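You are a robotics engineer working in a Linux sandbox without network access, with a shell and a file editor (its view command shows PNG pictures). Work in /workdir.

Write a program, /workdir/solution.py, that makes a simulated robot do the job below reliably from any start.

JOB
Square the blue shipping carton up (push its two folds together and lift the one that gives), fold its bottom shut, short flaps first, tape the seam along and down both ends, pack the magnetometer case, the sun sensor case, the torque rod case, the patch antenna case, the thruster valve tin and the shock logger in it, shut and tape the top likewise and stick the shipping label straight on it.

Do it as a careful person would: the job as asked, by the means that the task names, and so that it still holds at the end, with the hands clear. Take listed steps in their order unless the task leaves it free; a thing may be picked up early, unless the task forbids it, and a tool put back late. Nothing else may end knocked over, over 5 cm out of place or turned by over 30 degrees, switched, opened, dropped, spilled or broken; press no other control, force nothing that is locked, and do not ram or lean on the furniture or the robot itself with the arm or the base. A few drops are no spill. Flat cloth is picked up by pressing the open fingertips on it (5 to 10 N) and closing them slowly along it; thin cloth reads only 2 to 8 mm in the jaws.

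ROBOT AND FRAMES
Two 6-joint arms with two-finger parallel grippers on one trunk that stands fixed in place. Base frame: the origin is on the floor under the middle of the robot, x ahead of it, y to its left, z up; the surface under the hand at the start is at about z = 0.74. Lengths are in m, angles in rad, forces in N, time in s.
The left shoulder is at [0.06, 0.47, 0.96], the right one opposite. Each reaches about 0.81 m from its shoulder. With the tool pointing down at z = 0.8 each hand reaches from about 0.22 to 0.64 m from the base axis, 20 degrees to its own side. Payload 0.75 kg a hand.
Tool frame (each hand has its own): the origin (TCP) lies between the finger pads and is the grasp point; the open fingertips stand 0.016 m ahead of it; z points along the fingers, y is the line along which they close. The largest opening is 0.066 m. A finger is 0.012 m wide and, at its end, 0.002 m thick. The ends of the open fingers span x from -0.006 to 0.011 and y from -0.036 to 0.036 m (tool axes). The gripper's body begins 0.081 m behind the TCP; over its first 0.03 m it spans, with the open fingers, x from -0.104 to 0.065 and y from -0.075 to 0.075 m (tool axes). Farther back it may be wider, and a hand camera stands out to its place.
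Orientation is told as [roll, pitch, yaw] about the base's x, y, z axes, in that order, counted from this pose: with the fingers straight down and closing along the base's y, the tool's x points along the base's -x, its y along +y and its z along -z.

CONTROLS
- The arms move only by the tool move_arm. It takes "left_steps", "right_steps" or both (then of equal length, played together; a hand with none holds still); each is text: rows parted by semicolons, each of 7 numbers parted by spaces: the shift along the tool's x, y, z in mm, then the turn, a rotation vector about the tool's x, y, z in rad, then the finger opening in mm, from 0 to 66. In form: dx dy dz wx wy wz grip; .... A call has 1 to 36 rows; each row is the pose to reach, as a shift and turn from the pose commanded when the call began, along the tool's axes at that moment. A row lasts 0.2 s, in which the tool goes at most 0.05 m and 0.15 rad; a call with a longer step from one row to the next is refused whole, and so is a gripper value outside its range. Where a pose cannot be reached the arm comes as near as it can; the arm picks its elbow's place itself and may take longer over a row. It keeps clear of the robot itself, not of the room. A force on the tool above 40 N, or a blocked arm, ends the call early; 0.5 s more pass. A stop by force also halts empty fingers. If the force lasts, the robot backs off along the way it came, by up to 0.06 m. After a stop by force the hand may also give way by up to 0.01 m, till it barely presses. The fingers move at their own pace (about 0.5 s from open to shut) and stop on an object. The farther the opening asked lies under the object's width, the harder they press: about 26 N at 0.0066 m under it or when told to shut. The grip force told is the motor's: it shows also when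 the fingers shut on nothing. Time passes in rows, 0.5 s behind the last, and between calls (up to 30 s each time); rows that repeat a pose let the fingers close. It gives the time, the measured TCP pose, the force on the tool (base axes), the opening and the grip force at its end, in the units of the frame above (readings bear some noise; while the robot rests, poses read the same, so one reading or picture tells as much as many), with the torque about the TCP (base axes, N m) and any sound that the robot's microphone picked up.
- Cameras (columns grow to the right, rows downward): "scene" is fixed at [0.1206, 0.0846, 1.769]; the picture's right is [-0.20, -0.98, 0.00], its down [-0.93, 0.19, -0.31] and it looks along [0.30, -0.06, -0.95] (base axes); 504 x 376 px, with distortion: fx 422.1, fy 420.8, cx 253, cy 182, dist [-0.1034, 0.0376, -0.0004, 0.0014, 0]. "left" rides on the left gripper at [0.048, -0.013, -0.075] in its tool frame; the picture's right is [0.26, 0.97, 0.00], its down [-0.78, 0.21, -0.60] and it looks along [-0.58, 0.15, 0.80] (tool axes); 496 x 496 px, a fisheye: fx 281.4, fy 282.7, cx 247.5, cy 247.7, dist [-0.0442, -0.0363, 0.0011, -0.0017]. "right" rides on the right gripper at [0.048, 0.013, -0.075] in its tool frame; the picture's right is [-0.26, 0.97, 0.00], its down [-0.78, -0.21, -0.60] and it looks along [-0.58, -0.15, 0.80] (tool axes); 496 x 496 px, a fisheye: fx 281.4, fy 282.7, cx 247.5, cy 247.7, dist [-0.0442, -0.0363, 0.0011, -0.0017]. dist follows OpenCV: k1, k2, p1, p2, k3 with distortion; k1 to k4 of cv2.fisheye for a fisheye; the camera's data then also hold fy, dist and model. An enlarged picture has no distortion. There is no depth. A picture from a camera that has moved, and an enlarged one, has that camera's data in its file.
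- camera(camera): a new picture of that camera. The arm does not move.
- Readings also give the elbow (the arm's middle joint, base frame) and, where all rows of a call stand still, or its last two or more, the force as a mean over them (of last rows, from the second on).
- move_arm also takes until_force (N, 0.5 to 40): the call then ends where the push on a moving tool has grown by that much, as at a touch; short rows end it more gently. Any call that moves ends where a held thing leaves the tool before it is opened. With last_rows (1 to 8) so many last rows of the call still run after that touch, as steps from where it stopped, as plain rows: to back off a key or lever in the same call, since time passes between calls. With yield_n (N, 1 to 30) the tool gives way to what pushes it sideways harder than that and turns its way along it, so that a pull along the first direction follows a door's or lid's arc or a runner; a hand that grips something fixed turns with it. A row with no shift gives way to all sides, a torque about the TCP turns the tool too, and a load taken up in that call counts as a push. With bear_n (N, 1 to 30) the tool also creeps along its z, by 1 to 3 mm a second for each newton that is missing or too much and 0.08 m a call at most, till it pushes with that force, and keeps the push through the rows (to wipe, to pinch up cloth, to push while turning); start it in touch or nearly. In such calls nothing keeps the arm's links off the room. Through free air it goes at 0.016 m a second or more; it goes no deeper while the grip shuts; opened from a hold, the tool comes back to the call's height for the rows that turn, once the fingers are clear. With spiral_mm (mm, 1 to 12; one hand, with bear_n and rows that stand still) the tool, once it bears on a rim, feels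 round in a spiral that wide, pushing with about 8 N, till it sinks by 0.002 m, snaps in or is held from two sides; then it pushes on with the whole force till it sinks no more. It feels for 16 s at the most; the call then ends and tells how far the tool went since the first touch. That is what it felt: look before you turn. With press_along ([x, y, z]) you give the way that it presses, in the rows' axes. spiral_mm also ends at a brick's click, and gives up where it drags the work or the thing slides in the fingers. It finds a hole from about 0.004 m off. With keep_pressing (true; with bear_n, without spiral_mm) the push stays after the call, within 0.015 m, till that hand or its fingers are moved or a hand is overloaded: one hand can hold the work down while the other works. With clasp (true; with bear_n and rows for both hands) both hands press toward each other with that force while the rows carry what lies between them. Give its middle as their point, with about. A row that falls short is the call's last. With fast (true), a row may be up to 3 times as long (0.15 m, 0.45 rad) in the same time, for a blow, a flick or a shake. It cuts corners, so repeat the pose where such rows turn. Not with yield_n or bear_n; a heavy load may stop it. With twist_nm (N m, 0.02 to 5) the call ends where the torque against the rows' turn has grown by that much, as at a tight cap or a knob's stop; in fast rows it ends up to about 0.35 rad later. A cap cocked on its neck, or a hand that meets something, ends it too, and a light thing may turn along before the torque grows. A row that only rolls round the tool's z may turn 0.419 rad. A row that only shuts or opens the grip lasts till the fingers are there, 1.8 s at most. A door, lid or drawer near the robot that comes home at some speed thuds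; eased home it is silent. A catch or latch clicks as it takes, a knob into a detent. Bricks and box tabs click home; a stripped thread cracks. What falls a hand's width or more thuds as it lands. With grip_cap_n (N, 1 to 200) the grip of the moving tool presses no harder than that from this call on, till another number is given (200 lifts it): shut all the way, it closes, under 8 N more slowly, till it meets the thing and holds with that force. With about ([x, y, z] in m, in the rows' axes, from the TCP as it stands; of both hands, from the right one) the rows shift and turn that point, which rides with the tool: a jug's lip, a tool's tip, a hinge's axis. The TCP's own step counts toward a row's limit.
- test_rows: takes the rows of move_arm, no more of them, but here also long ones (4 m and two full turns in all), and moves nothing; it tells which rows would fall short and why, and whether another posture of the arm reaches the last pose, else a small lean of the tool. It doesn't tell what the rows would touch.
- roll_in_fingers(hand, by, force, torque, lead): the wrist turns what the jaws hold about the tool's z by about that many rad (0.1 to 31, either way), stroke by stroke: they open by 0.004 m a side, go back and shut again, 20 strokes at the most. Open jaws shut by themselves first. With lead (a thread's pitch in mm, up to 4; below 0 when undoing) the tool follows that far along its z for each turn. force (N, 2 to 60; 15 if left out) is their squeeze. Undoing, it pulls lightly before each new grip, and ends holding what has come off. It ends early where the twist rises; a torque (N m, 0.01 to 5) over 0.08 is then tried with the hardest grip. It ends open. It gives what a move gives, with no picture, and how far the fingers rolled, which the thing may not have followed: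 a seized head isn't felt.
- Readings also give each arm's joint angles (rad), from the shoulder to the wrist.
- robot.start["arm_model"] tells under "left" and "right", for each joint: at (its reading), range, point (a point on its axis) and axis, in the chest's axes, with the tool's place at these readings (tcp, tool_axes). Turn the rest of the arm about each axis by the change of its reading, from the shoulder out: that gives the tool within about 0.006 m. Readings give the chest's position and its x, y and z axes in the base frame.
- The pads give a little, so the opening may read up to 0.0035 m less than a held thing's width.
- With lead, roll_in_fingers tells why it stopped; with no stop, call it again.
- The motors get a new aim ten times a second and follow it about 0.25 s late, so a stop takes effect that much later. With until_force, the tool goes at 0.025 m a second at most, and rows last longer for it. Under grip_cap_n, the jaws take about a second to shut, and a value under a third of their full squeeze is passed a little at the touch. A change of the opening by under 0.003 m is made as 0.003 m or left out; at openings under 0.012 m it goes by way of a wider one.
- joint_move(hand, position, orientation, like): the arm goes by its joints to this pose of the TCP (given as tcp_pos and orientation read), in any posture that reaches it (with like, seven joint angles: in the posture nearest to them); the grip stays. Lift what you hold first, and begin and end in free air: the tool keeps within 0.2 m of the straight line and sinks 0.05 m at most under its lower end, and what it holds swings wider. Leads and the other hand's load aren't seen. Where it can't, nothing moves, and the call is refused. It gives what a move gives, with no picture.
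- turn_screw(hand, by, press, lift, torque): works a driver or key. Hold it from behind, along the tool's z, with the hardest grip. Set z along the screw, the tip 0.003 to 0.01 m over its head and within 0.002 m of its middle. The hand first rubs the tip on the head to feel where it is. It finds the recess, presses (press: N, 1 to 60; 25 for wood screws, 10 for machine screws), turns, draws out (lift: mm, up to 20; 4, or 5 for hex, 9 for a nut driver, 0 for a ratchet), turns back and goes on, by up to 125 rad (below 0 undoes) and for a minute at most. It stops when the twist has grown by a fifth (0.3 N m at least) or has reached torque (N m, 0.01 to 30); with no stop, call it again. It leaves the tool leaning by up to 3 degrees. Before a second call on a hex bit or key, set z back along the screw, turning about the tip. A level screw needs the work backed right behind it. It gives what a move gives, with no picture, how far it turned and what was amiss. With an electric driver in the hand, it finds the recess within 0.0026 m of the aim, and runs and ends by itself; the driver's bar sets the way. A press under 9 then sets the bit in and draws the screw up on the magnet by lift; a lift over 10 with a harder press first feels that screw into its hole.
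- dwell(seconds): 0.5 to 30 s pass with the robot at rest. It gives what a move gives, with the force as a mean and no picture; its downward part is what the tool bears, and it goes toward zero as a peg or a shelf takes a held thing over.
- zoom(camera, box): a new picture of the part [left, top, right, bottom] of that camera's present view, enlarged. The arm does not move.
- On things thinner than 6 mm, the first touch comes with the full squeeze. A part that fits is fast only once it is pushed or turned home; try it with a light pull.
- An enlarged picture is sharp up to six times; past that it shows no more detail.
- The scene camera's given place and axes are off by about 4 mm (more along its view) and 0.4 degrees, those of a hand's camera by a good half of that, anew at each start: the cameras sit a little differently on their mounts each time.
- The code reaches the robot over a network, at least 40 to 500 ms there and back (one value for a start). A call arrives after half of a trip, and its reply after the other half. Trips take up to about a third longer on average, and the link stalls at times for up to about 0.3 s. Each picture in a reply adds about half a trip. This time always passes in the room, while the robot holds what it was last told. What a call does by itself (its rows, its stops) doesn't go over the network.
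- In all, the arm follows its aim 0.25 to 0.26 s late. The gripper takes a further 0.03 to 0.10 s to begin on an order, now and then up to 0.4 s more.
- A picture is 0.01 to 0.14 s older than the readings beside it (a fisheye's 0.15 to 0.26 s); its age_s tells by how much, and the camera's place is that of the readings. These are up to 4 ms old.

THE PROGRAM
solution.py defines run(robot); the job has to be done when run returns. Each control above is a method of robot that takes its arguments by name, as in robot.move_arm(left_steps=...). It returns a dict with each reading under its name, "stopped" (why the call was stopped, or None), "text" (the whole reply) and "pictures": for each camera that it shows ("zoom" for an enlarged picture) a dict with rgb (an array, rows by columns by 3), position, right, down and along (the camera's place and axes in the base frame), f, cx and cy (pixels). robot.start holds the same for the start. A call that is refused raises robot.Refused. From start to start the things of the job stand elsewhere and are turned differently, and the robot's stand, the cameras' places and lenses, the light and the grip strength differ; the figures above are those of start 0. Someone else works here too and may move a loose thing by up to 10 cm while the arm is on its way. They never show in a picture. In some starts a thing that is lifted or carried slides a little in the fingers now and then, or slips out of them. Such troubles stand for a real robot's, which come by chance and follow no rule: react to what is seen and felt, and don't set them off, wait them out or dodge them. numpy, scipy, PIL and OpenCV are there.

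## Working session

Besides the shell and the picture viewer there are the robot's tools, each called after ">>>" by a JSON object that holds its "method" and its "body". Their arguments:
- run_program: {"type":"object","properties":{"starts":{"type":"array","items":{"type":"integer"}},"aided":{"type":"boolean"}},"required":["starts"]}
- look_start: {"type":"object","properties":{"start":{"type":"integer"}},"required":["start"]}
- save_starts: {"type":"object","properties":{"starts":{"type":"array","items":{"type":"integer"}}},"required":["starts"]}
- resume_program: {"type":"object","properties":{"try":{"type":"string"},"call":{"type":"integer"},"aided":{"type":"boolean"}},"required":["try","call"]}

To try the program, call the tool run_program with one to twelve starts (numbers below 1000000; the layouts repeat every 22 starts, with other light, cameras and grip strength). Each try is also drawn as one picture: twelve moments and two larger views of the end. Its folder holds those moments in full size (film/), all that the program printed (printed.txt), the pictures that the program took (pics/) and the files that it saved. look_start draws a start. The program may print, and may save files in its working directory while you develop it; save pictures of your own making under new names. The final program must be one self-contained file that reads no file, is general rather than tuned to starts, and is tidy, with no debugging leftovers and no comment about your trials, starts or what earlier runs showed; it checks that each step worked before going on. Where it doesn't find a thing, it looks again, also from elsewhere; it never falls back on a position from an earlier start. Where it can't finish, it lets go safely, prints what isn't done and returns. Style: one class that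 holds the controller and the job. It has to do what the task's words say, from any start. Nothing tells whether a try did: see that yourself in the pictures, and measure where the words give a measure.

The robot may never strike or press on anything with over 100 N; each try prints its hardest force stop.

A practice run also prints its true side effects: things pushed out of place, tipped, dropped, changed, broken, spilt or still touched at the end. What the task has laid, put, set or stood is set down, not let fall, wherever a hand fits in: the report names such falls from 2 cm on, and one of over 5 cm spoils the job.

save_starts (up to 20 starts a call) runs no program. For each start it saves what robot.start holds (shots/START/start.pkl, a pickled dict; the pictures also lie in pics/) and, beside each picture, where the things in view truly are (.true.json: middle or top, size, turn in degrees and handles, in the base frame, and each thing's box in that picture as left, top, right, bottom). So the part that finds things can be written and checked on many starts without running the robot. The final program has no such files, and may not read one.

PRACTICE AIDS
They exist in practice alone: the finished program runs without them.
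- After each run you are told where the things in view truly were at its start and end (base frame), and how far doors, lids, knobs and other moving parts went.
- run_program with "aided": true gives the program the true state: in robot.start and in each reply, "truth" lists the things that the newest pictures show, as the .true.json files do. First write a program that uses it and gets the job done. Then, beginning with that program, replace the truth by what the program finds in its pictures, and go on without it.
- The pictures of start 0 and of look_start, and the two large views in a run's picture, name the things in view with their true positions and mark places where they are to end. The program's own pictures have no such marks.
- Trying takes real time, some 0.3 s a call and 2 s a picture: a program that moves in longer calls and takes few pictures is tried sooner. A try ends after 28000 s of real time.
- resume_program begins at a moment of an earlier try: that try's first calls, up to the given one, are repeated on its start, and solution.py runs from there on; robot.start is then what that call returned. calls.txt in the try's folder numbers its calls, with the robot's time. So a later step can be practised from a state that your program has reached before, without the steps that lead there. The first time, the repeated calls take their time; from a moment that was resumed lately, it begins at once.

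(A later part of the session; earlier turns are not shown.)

View /tmp/a.png

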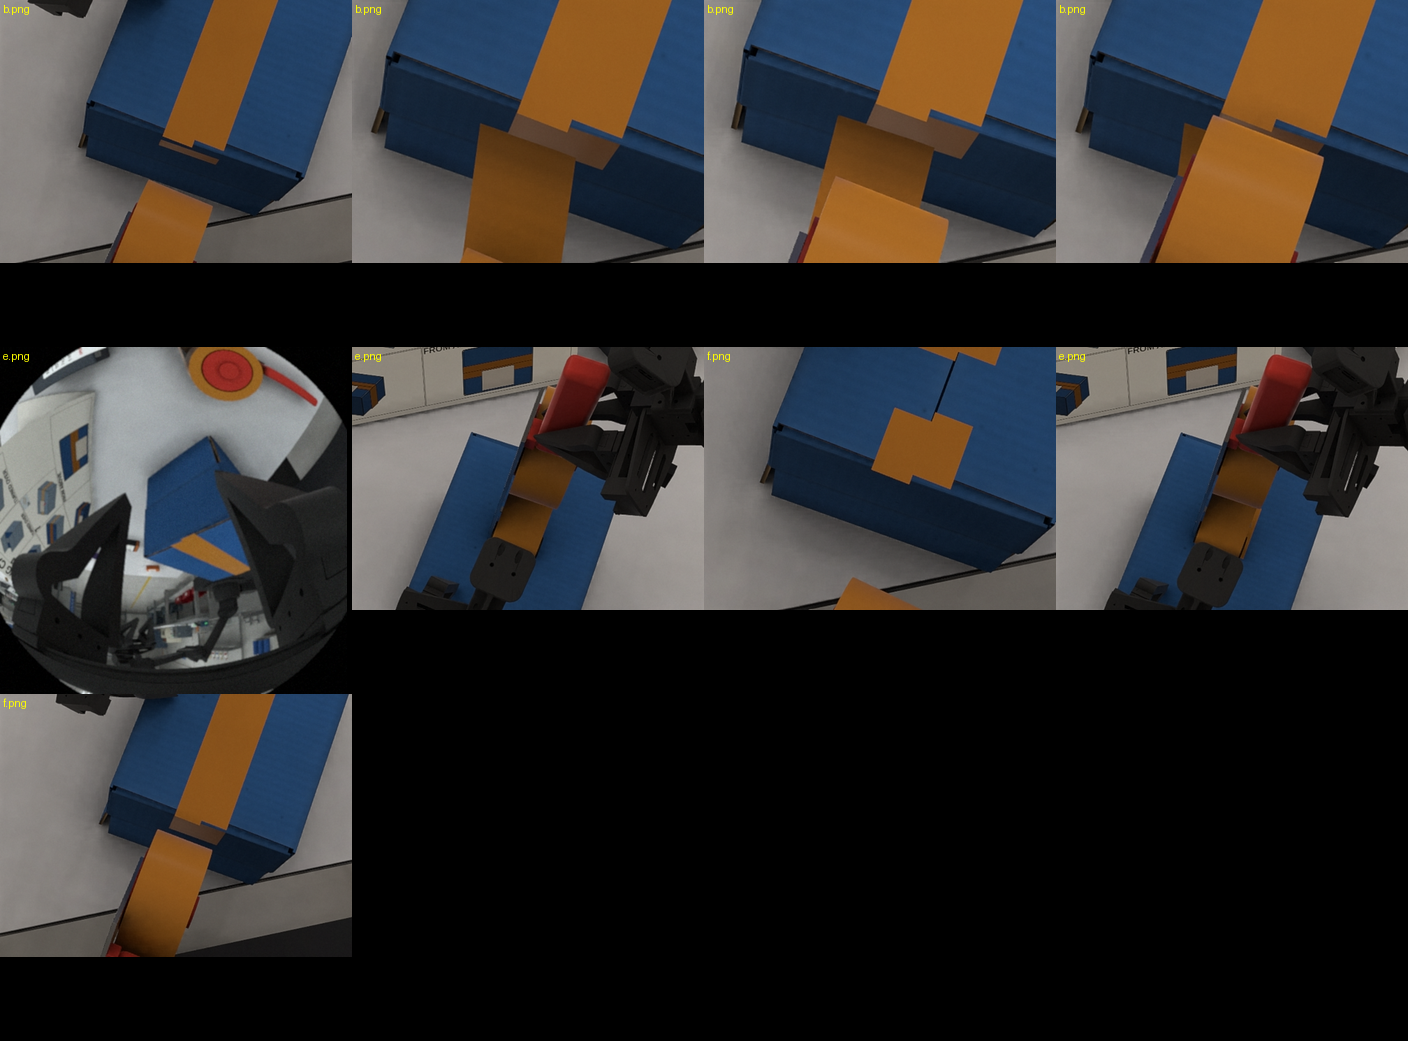

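```bash
cd /workdir/src; ls -la; wc -l *.py; cat dev.py; cat y.py
```

```text
total 152
drwxr-xr-x 3 agent agent  4096 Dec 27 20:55 .
drwxr-xr-x 8 agent agent  4096 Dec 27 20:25 ..
-rw-r--r-- 1 agent agent  7583 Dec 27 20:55 00_head.py
-rw-r--r-- 1 agent agent  5762 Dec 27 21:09 05_shapes.py
-rw-r--r-- 1 agent agent  9869 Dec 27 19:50 10_sight.py
-rw-r--r-- 1 agent agent 11953 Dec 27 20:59 30_motion.py
-rw-r--r-- 1 agent agent 13854 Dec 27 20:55 40_seeing.py
-rw-r--r-- 1 agent agent  7730 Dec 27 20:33 50_square.py
-rw-r--r-- 1 agent agent  6867 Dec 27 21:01 55_carry.py
-rw-r--r-- 1 agent agent  5546 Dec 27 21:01 60_flaps.py
-rw-r--r-- 1 agent agent  7183 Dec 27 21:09 65_tape.py
-rw-r--r-- 1 agent agent  7194 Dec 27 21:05 dev.py
-rwxr-xr-x 1 agent agent  2728 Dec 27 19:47 dry.py
-rw-r--r-- 1 agent agent   463 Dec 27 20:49 dry_more.py
-rwxr-xr-x 1 agent agent   516 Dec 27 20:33 dryall.sh
-rwxr-xr-x 1 agent agent   356 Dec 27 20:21 lg.sh
-rwxr-xr-x 1 agent agent    84 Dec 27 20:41 mk.sh
drwxr-xr-x 2 agent agent  4096 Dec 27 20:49 old
-rw-r--r-- 1 agent agent   720 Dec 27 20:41 tr.py
-rw-r--r-- 1 agent agent  1404 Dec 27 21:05 y.py
-rw-r--r-- 1 agent agent  1376 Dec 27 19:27 y0.py
-rw-r--r-- 1 agent agent   605 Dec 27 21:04 y1.py
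-rw-r--r-- 1 agent agent  2119 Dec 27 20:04 y2.py
-rw-r--r-- 1 agent agent  1043 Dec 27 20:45 y3.py
  215 00_head.py
  113 05_shapes.py
  184 10_sight.py
  238 30_motion.py
  232 40_seeing.py
  136 50_square.py
  134 55_carry.py
  105 60_flaps.py
  129 65_tape.py
  107 dev.py
   39 dry.py
    8 dry_more.py
   17 tr.py
   16 y.py
   17 y0.py
   10 y1.py
   22 y2.py
   15 y3.py
 1737 total


import pickle, time
from PIL import Image
np.set_printoptions(precision=3, suppress=True, linewidth=200)
import builtins, os
def print(*a, **k):
    if os.getcwd() == '/tmp/dry': return builtins.print(*a, **k)
    with open('log.txt', 'a') as f: builtins.print(*a, **k, file=f)
NAMES = {'blue shipping carton': CARTON, 'red tape gun': GUN}
class Dev(Packer):
    def __init__(s, robot, resumed=False):
        s.n = 0; s.truth = {}; s.views = []; s.note(robot.start)
        if resumed: s.robot = robot; s.reading = robot.start
        else: super().__init__(robot)
    def note(s, r):
        for t in r.get('truth', []) or []: s.truth[NAMES.get(t['name'], t['name'].replace('blue shipping carton ', ''))] = t
    def call(s, control, **k):
        s.n += 1; r = super().call(control, **k); s.note(r)
        if 'heard' in r.get('text', '') and 'rip' not in r['text']: print('   ', s.n, r['text'][r['text'].index('heard'):][:80].strip())
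        if r.get('stopped'): s.show('STOP ' + str(r['stopped'])[:100])
        return r
    def show(s, tag=''):
        o = f"[{s.n}] t={s.reading['time']:.0f} {tag}"
        for h in HANDS:
            o += f" | {h[0]} {s.at(h)[:3,3]} e{np.round(s.lag(h)*1000).astype(int)} F{np.round(s.reading[h+'_force']).astype(int)} g{s.gap(h)*1000:.1f}" + (f"/{s.reading[h+'_grip_force']:.0f}" if s.reading[h+'_grip_force'] > 2 else '')
        print(o)
    def save(s, name):
        pickle.dump({k: v for k, v in s.__dict__.items() if k not in ('robot', 'reading', 'views')}, open(name + '.pkl', 'wb')); print('checkpoint', name, 'call', s.n)
    def restore(s, path):
        f = Packer.__new__(Packer); f.hold_still = lambda h: None
        try: Packer.__init__(f, s.robot)
        except Exception: pass
        del f.hold_still; s.__dict__.update(f.__dict__); s.__dict__.update(pickle.load(open(path, "rb")))
    def view(s, camera, points=None, margin=0.03):
        v = super().view(camera, points, margin); v['n'] = s.n; s.views.append(v); return v
    def drawn(s, name, view, state):
        v = dict(view, pose=s.true_camera(view, state)[0]); im = v['rgb'].copy(); im[v['hidden'] > 0] += np.uint8([25, 0, 0]) * (im[v['hidden'] > 0] < 200)
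        b = s.boxes(name, state, True); e, sh, _ = rim(v, b)
        for u in project(v, rim_points(b, e, sh)): cv2.circle(im, tuple(np.round(u * 8).astype(int).tolist()), 8, (0, 255, 0), -1, shift=3)
        return im
    def fit(s, name, view, reach):
        r = super().fit(name, view, reach); T = s.where(name, r[1])
        if getattr(s, 'quiet', 0): return r
        Image.fromarray(s.drawn(name, view, r[1])).save(f"f{view['n']:04d}_{name.split()[0]}.png")
        print(f"  [{view['n']}] fit {name.split()[0]} {view['camera']} {r[0]:.2f} {T[:3,3]} {math.degrees(azimuth(T[:3,0])):.1f}", np.round(np.degrees(r[1][PART[FOLDS]])) if name == CARTON else '', np.round(np.degrees(r[1][PART['zero', view['camera']]] + r[1][PART['play', view['camera']]]), 1) if view['camera'] in HANDS else '')
        return r
    def shot(s, name, cam=SCENE, p=None, r=0.22):
        v = s.view(cam, p, r)
        if name: Image.fromarray(v['rgb']).save(name + '.png')
        return v
    def told(s, tag=''):
        c = s.truth.get(CARTON); g = s.truth.get(GUN)
        print(tag, 'truth', c and (c['centre'], c['yaw'], c['tilt']), ' '.join(''.join(w[0] for w in k.split()) + f"={v['now']:.0f}" for k, v in s.truth.items() if 'now' in v), *(('gun', g['centre'], g['yaw'], g['tilt']) if g and getattr(s, 'gunlog', 0) else ()))
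    def rep(s, name=None, p=(0.38, -0.02, 0.9), r=0.22): s.show(); s.shot(name, SCENE, p, r); s.told(name or '')
    def move(s, paths, speed=0.15, rest=0, **o):
        r = super().move(paths, speed, rest, **o); s.show('mv'); return r
    def easiest(s, what, *a, **k):
        r = super().easiest(what, *a, **k); print('  easiest', what, r[0], {h: np.round(q, 1) for h, q in r[1].items()}); return r
import traceback, re, glob, json
def stages(robot, *steps, load=None):
    s = Dev(robot, bool(load))
    if load:
        st = re.search(r'start(\d+)', os.environ.get('DRY', '') or os.getcwd()); st = st and st.group(1)
        for f in sorted(glob.glob(f'/workdir/runs/*/{load}.pkl'))[::-1]:
            d = pickle.load(open(f, 'rb'))
            if os.environ.get('DRY') and f'start{st}/' in f or not os.environ.get('DRY') and np.allclose(d['last'][1:], np.r_[robot.start['left_tcp_pos'], robot.start['right_tcp_pos']], atol=0.002) and abs(d['last'][0] - robot.start['time']) < 31: s.restore(f); print('from', f); break
        else: raise SystemExit('no checkpoint')
    try:
        for i, step in enumerate(steps):
            print('==', getattr(step, '__name__', step)); s.whys = 0 if i == len(steps) - 1 - int(os.environ.get('BACK', 0)) or not os.environ.get('DRY') else 99
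            if isinstance(step, str) and step[0] == '>': s.last = np.r_[s.reading['time'], s.reading['left_tcp_pos'], s.reading['right_tcp_pos']]; s.save(step[1:])
            elif isinstance(step, str): getattr(s, step)(); s.told()
            else: step(s); s.told()
    except Exception: print(traceback.format_exc()[-900:])
    s.show('end'); return s
def why(s, hand, poses, *but, opening=None):
    o = []
    for q in postures(hand, poses[0]):
        w = dict(room=9, reach=9, bend=9, gap=(9, ''))
        for i, T in enumerate(poses):
            q = solve(hand, T, q)
            if q is None: w['lost'] = i; break
            b = arm_balls(hand, q, s.grip[hand] if opening is None else opening, *s.held[hand])
            g = min([(round(clearance(b, x), 3), n[:6], i) for n, x in {**s.fixtures, **{n: s.boxes(n) for n in s.base}}.items() if n not in but])
            w.update(room=round(min(w['room'], joint_room(q)), 2), reach=round(min(w['reach'], spare_reach(hand, T)), 3), bend=round(min(w['bend'], abs(q[4])), 2), gap=min(w['gap'], g))
        o.append(str(w).replace('np.float64', ''))
    return ' || '.join(o)
def brief(c): return [brief(v) for v in c] if isinstance(c, tuple) else c if isinstance(c, str) else 'T' if np.ndim(c) > 1 else np.round(c, 3).tolist()
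def easiest_dev(s, what, choices, paths, *but, **k):
    choices = list(choices)
    try: r = Packer.easiest(s, what, choices, paths, *but, **k)
    except Failed:
        if k.get('least') or not what and not os.environ.get('THEN'): raise
        s.whys = getattr(s, 'whys', 0) + 1
        for c in choices[::1 + len(choices) // int(os.environ.get('WHY', 4))] * (s.whys <= int(os.environ.get('WHYS', 0 if os.environ.get('DRY') else 2))):
            for h, p in paths(c).items(): print('   why', brief(c), h, why(s, h, p, *but, opening=k.get('opening')))
        raise
    if not what: return r
    e = {h: round(rehearse(h, p, s.room(h, *HANDS, *but, opening=k.get('opening'), laden=k.get('laden', True)), r[1][h])[0], 2) for h, p in paths(r[0]).items()}
    s.lines = getattr(s, 'lines', {}); s.lines[what, tuple(r[1])] = ('  easiest', what, brief(r[0]), {h[0]: (float(e[h]), np.round(q, 1).tolist()) for h, q in r[1].items()}); return r
Dev.easiest = easiest_dev

def travel_dev(s, *a, **k):
    for l in getattr(s, 'lines', {}).values(): print(*l)
    s.lines = {}; return Packer.travel(s, *a, **k)
Dev.travel = travel_dev
ACROSS = [(x, y, yaw) for x, yaw in ((0, 90), (0.03, 90), (0, 105), (0, 75), (0.07, 90)) for y in (-0.04, 0, -0.08, -0.12, -0.16, 0.04)]
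DIAG = [(x, y, yaw) for x, yaw in ((0, 145), (0, 135), (0.03, 135), (0.03, 145), (-0.025, 145), (0.03, 125), (0.06, 130)) for y in (-0.1, -0.13, -0.07, -0.16, -0.19, -0.22)]
def up(s): s.stand_up(s.spots(ACROSS))
def shorts(s): s.fold_short_flaps()
def diag(s): s.slide_open(s.spots(DIAG), s.ease_of_taping); T = s.where(CARTON); print('NOTE', T[:2, 3], round(math.degrees(azimuth(T[:3, 0]))), round(s.ease_of_taping(T), 2))
def back(s): s.slide_shut(s.spots(ACROSS))
def relabel(s): s.lower_flaps = SQUARE; s.expect(CARTON, s.where(CARTON) @ pose(R=rot((math.pi, 0, 0)))); s.forget(FOLDS, [EXACT] * 5, np.radians((90, 0, 0, 0, 0)))
def lay(s): s.roll_over([T for pair in zip(s.spots(ACROSS, 90), s.spots(ACROSS, -90)) for T in pair], s.ease_of_clasping)
def packed(s):
    for n in ITEMS: del s.base[n]
TAPE = 'fold_long_flaps', 'take_gun', 'lay_tape', 'put_gun_back'
def run(robot):
    if os.environ.get('DRY'): stages(robot, 'survey', 'square_up', up, shorts, diag, *TAPE, back, relabel, lay, up, packed, shorts, diag, *TAPE)
    else: stages(robot, gl, traced(lambda s: s.take_gun(), (0.45, -0.35, 0.8)), '>gu', pics, traced(lambda s: s.lay_tape(), (0.35, -0.1, 0.9)), '>ta', load='lo')
def gl(s): s.gunlog = 1
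def seen(s): s.park(RIGHT); s.see_carton([90] * 4)
```

```bash
cd /workdir/src; cat 00_head.py 05_shapes.py
```

```text
"""Square up, tape, pack and label a shipping carton with two arms.

Poses are 4 x 4 matrices in the base frame. A hand's pose is that of the point between its fingertips.
"""
import itertools
import math

import cv2
import numpy as np
from scipy.sparse.csgraph import dijkstra
from scipy.spatial.distance import cdist
from scipy.spatial.transform import Rotation

LEFT, RIGHT = HANDS = ("left", "right")
OTHER, SIDES = {LEFT: RIGHT, RIGHT: LEFT}, ((LEFT, 1), (RIGHT, -1))
UP = np.array([0.0, 0.0, 1.0])
TABLE = 0.74
rad = math.radians


class Failed(Exception):
    """A step of the job could not be done."""


# ---------------------------------------------------------------- geometry

def vec(*values):
    return np.array(values, float)


def unit(v):
    return np.asarray(v, float) / np.linalg.norm(v, axis=-1, keepdims=True)


def heading(angle):
    return vec(math.cos(angle), math.sin(angle), 0)


def azimuth(v):
    return math.atan2(v[1], v[0])


def wrap(angle, period=2 * math.pi):
    return (angle + period / 2) % period - period / 2


def rot(rotvec):
    return cv2.Rodrigues(np.asarray(rotvec, float))[0]


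def rotvec(R):
    return Rotation.from_matrix(R).as_rotvec()


def pose(p=(0, 0, 0), R=None):
    T = np.eye(4)
    T[:3, 3] = p
    if R is not None:
        T[:3, :3] = R
    return T


def facing(p, z, x=None, y=None):
    """The pose at p with this z axis and with its x or y axis as near as can be to the one given."""
    z = unit(z)
    x = unit(np.cross(y if x is None else np.cross(z, x), z))
    return pose(p, np.column_stack([x, np.cross(z, x), z]))


def upright(p, yaw):
    return pose(p, rot(UP * yaw))


def apply(T, points):
    return np.asarray(points, float) @ T[:3, :3].T + T[:3, 3]


def inverse(T):
    return pose(-T[:3, :3].T @ T[:3, 3], T[:3, :3].T)


def shifted(T, by):
    return pose(by) @ T


def backed(T, by):
    """The hand pose drawn back along its fingers."""
    return T @ pose((0, 0, -by))


def pitched(degrees):
    return pose(R=rot((0, rad(degrees), 0)))


def rolled(degrees):
    return pose(R=rot((rad(degrees), 0, 0)))


def turned(T, by, about):
    R = rot(by)
    return pose(about - R @ about, R) @ T


def blend(A, B, t):
    return pose(A[:3, 3] + (B[:3, 3] - A[:3, 3]) * t, A[:3, :3] @ rot(rotvec(A[:3, :3].T @ B[:3, :3]) * t))


def pointing(p, toward, tilt, **axis):
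    """A hand at p whose fingers point down, but tilted by so many degrees toward a level direction."""
    return facing(p, toward * math.sin(rad(tilt)) - UP * math.cos(rad(tilt)), **axis)


def apart(A, B):
    """Distance and angle between two poses."""
    return np.linalg.norm(B[:3, 3] - A[:3, 3]), np.linalg.norm(rotvec(A[:3, :3].T @ B[:3, :3]))


# ---------------------------------------------------------------- the arms
# Joints: azimuth, shoulder, elbow, forearm roll, wrist bend, tool roll; right-handed on both arms.

SHOULDER = {LEFT: vec(0.06, 0.47, 0.96), RIGHT: vec(0.06, -0.47, 0.96)}
JOINT_SIGN = {LEFT: vec(-1, 1, 1, -1, 1, -1), RIGHT: np.ones(6)}
JOINT_LOW = vec(-3.054, -1.815, 0.035, -3.054, -1.833, -3.054)
JOINT_HIGH = vec(3.054, 1.222, 3.107, 3.054, 2.199, 3.054)
PARK = {LEFT: vec(1, -0.75, 2.2, 0, 1.55, 0), RIGHT: vec(-1, -0.75, 2.2, 0, 1.55, 0)}
SWING = vec(0.5, 0.5, 0.4, 0.2, 0.2, 0.15)  # about how far each joint moves the hand, in m a rad
UPPER_ARM, FOREARM, HAND, TIP = vec(0.06, 0, 0.3), 0.3, 0.2157, 0.016
FINGERS_DOWN = np.diag([-1.0, 1.0, -1.0])
OPEN = 0.066
COMPLIANCE = vec(0.0062, 0.005, 0.0045, 0.011, 0.008, 0.05)  # rad a N m
NO_LOAD = (0, (0, 0, 0))


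def chain(hand, q):
    """The fingertip pose, and a point on and the axis of each joint."""
    R, frames = np.eye(3), []
    for angle, axis in zip(q, np.eye(3)[[2, 1, 1, 2, 1, 2]]):
        R = R @ rot(axis * angle)
        frames.append((R, R @ axis))
    elbow = SHOULDER[hand] + frames[1][0] @ UPPER_ARM
    wrist = elbow + frames[2][0][:, 2] * FOREARM
    points = np.array([SHOULDER[hand], SHOULDER[hand], elbow, wrist, wrist, wrist])
    return pose(wrist + R[:, 2] * HAND, R), points, np.array([axis for _, axis in frames])


def forward(hand, q):
    return chain(hand, q)[0]


def joint_room(q):
    return min((q - JOINT_LOW).min(), (JOINT_HIGH - q).min())


def spare_reach(hand, T):
    return np.linalg.norm(UPPER_ARM) + FOREARM - math.dist(backed(T, HAND)[:3, 3], SHOULDER[hand])


def postures(hand, T):
    """The two sets of joint angles that give a fingertip pose, or none if it is too far or too near."""
    w = backed(T, HAND)[:3, 3] - SHOULDER[hand]
    d, upper, crank = np.linalg.norm(w), np.linalg.norm(UPPER_ARM), math.atan2(UPPER_ARM[0], UPPER_ARM[2])
    if not 0.1 < d < upper + FOREARM - 0.003:
        return []
    shoulder = math.atan2(math.hypot(w[0], w[1]), w[2]) - crank
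    shoulder -= math.acos((upper ** 2 + d ** 2 - FOREARM ** 2) / (2 * upper * d))
    elbow = math.pi + crank - math.acos((upper ** 2 + FOREARM ** 2 - d ** 2) / (2 * upper * FOREARM))
    M = (rot(UP * azimuth(w)) @ rot((0, shoulder + elbow, 0))).T @ T[:3, :3]
    q = vec(azimuth(w), shoulder, elbow, math.atan2(M[1, 2], M[0, 2]), math.acos(np.clip(M[2, 2], -1, 1)),
            math.atan2(M[2, 1], -M[2, 0]))
    return sorted([q, wrap(q * vec(1, 1, 1, 1, -1, 1) + vec(0, 0, 0, math.pi, 0, math.pi))], key=lambda q: abs(q[3]))


def solve(hand, T, near=None):
    """Joint angles within their limits for a fingertip pose, nearest to the ones given, or None."""
    if near is None:
        return next((q for q in postures(hand, T) if joint_room(q) > 0.12), None)
    q = min((near + wrap(q - near) for q in postures(hand, T)), key=lambda q: np.abs(q - near).sum(), default=None)
    return q if q is not None and joint_room(q) > 0.03 else None


def rehearse(hand, poses, gap=None, start=None, least=0):
    """How easily an arm follows poses, from 0 (not at all) to 1, and the joint angles to begin with.

    What counts is the least of its room in the joints, its spare reach, the bend of its wrist and its gap to things.
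    """
    best, steps = (0, None), [(poses[0], True)]
    for A, B in zip(poses, poses[1:]):
        parts = 1 + int(np.dot(apart(A, B), (16, 4)))
        steps += [(blend(A, B, k / parts), False) for k in range(1, parts)] + [(B, True)]
    for q in postures(hand, poses[0]) if start is None else [start]:
        first, ease = q, 1 - 0.01 * np.abs(q[3::2]).sum()
        for T, key in steps:
            q = solve(hand, T, q)
            if q is None:
                break
            ease = min(ease, joint_room(q) / 0.3, spare_reach(hand, T) / 0.04, q[4] * np.sign(first[4]) / 0.25,
                       gap(q) / 0.02 if gap and key else 1)
            if ease <= max(best[0], least):
                break
        else:
            best = ease, first
    return best


def drag(hand, q, side, load):
    """How far each motor's aim has to lead its joint to bear the arm's weight and a load, and to beat friction."""
    T, points, axes = chain(hand, q)
    masses = (((points[1] + points[2]) / 2, 1.2, 2), ((points[2] + points[3]) / 2, 0.9, 3), (points[3], 0.5, 4),
              (apply(T, (-0.01, 0, 0.08 - HAND)), 0.9, 6))
    weight = sum((np.cross(at - points, -9.81 * mass * UP) * axes).sum(1) * (np.arange(6) < borne_by)
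                 for at, mass, borne_by in masses)
    carried = (np.cross(apply(T, load[1]) - points, -9.81 * load[0] * UP) * axes).sum(1)
    friction = vec(2.7, 10 + 0.85 * abs(weight[1]) + 2.5 * abs(carried[1]), 9.6, 3.2, 4.8, 3.6)
    return (friction * side - vec(0, 2.3, 1.4, 11, 6, 0) * weight) / 1000 - vec(0, 0.0049, 0.0105, 0, 0, 0) * carried



# ---------------------------------------------------------------- shapes
# The robot is a set of balls (x, y, z, radius). A thing is a set of boxes, each its middle and three half edges.

CORNERS = np.array([(x, y, z) for x in (-1, 1) for y in (-1, 1) for z in (-1, 1)])
EDGES = np.array([(a, b) for a in range(8) for b in range(a) if a ^ b in (1, 2, 4)])


def beads(*capsules):
    """Balls strung closely along capsules that are given as (from, to, radius)."""
    return np.array([[*p, r] for a, b, r in capsules
                     for p in np.linspace(a, b, 1 + math.ceil(math.dist(a, b) / max(r, 0.012)))])


def box(middle, size):
    return np.array([[middle, *np.diag(size) / 2]], float)


def placed(T, boxes):
    return np.concatenate([apply(T, boxes[:, :1]), boxes[:, 1:] @ T[:3, :3].T], axis=1)


def drum(middle, radius, height, sides=24):
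    slat = box((0, 0, 0), (2 * radius * math.cos(math.pi / sides / 2), 2 * math.pi * radius / sides, height))
    return np.vstack([placed(upright(middle, 2 * math.pi * k / sides), slat) for k in range(sides // 2)])


def corners(boxes):
    return boxes[:, :1] + CORNERS @ boxes[:, 1:]


def balls_round(boxes, radius=0.012):
    """Balls along the edges of boxes."""
    return beads(*[(a, b, radius) for a, b in corners(boxes)[:, EDGES].reshape(-1, 2, 3)]) * (1, 1, 1, 0.3)


def clearance(balls, boxes):
    half = np.linalg.norm(boxes[:, 1:], axis=2)
    axes = boxes[:, 1:] / half[..., None]
    local = (balls[:, :3] @ axes.reshape(-1, 3).T).reshape(len(balls), -1, 3) - (axes * boxes[:, :1]).sum(2)
    return (np.linalg.norm(np.maximum(np.abs(local) - half, 0), axis=2) - balls[:, 3:]).min()


FINGER = beads(((0.002, 0.001, -0.006), (-0.018, 0.01, -0.05), 0.007),
               ((0.002, 0.001, -0.006), (0.01, 0.01, -0.05), 0.007),
               ((-0.018, 0.01, -0.05), (-0.028, 0.018, -0.085), 0.012),
               ((0.01, 0.01, -0.05), (0.012, 0.018, -0.085), 0.012))
PALM = beads(((-0.022, -0.06, -0.112), (-0.022, 0.06, -0.112), 0.015),
             ((0.01, -0.06, -0.112), (0.01, 0.06, -0.112), 0.015),
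             ((-0.004, 0, -0.135), (0, 0, -0.2), 0.04),
             ((-0.04, 0, -0.145), (-0.086, 0, -0.13), 0.03),
             ((0.03, 0, -0.115), (0.05, 0, -0.098), 0.016))


def finger_balls(opening):
    finger = FINGER + (0, opening / 2, 0, 0)
    return np.vstack([finger, finger * (1, -1, 1, 1)])


def arm_balls(hand, q, opening, *held):
    """The fingers, the rest of the gripper, what it holds, and the arm."""
    T, (shoulder, _, elbow, wrist, _, _), _ = chain(hand, q)
    near = np.vstack([finger_balls(opening), PALM, *held])
    links = np.vstack([np.linspace(shoulder, elbow, 7), np.linspace(elbow, wrist, 9)])
    return np.vstack([np.c_[apply(T, near[:, :3]), near[:, 3]], np.c_[links, [0.06] * 8 + [0.04] * 8]])


# The carton's frame lies in its middle, x along its length and z toward the flaps that are worked on.
# Its sides are counted from the long one at -y, anticlockwise. Flaps are at 0 when straight and at 90 degrees when shut.
CARD, LENGTH, WIDTH, FLAP = 0.0035, 0.24, 0.17, 0.0855
HINGE, SLOT = (0.0505, 0.047), (0.0024, 0.004)
SQUARE, TOP = rad(90), HINGE[0] + CARD / 2
ASTRIDE, CLASP = 0.036, 0.06  # the openings with which the fingers span a fold and hold the carton


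def carton_boxes(shear, upper, lower):
    side = WIDTH * heading(shear)
    nooks = np.array([vec(x * LENGTH, 0, 0) + y * side for x, y in ((-1, -1), (1, -1), (1, 1), (-1, 1))]) / 2
    boxes = []
    for i, (a, b) in enumerate(zip(nooks, np.roll(nooks, -1, 0))):
        along = unit(b - a)
        out = vec(along[1], -along[0], 0)
        middle = (a + b + out * CARD) / 2
        boxes.append([middle, (b - a) / 2 + along * 0.001, UP * HINGE[i % 2], out * CARD / 2])
        for z, angle in ((UP, upper[i]), (-UP, lower)):
            flap = (z * math.cos(angle) - out * math.sin(angle)) * FLAP / 2
            boxes.append([middle + z * HINGE[i % 2] + flap, (b - a) / 2 - along * SLOT[i % 2], flap,
                          (out * math.cos(angle) + z * math.sin(angle)) * CARD / 2])
    return np.array(boxes)


CARTON, GUN, LABEL = "carton", "tape gun", "shipping label"
ITEMS = {"magnetometer case": (0.075, 0.05, 0.028), "sun sensor case": (0.07, 0.045, 0.026),
         "torque rod case": (0.1, 0.028, 0.028), "patch antenna case": (0.055, 0.052, 0.022),
         "thruster valve tin": (0.048, 0.048, 0.032), "shock logger": (0.06, 0.036, 0.02)}
MAGNETOMETER, SUN_SENSOR, ROD, ANTENNA, TIN, LOGGER = ITEMS
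ROLLER, NOSE = vec(0.141, -0.049, 0), vec(0.145, -0.05, -0.029)
GUN_GRASP, GUN_PITCH, STEEP = facing((-0.046, -0.0175, -0.019), -UP, x=(1, 0, 0)), 38, 62
GUN_HOLD = turned(GUN_GRASP, (0, -rad(GUN_PITCH), 0), backed(GUN_GRASP, TIP)[:3, 3])
SHAPES = {name: box((0, 0, 0), size) for name, size in ITEMS.items()}
SHAPES[TIN] = drum((0, 0, 0), ITEMS[TIN][0] / 2, ITEMS[TIN][2])
SHAPES[LABEL] = box((0, 0, 0), (0.114, 0.076, 0.0004))
SHAPES[GUN] = np.vstack([box((-0.0866, -0.017, 0.001), (0.13, 0.0185, 0.03)), drum((0.037, 0.01, 0), 0.053, 0.0535),
                         drum(ROLLER, 0.0115, 0.0565, 8),
                         placed(upright((0.092, 0.016, 0), rad(-61)), box((0, 0, 0), (0.078, 0.001, 0.053))),
                         placed(upright((0.13, -0.029, 0), rad(-29)), box((0, 0, 0), (0.045, 0.001, 0.053)))])
OUTLINES = {**SHAPES, **{name: box((0, 0, 0), np.subtract(size, 0.0016)) for name, size in ITEMS.items()},
            TIN: drum((0, 0, ITEMS[TIN][2] / 2 - 0.0005), ITEMS[TIN][0] / 2, 0.001)}
HEIGHTS = {GUN: 0.029, LABEL: 0.075, **{name: size[2] / 2 for name, size in ITEMS.items()}}
FEEDER = box((0.028, 0, -0.039), (0.125, 0.125, 0.074))
PLATFORM = box((-0.12, 0, 0.533), (0.6, 1.4, 0.6))
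WORKTOP = ((0.2, -0.72), (0.85, 0.72))
```

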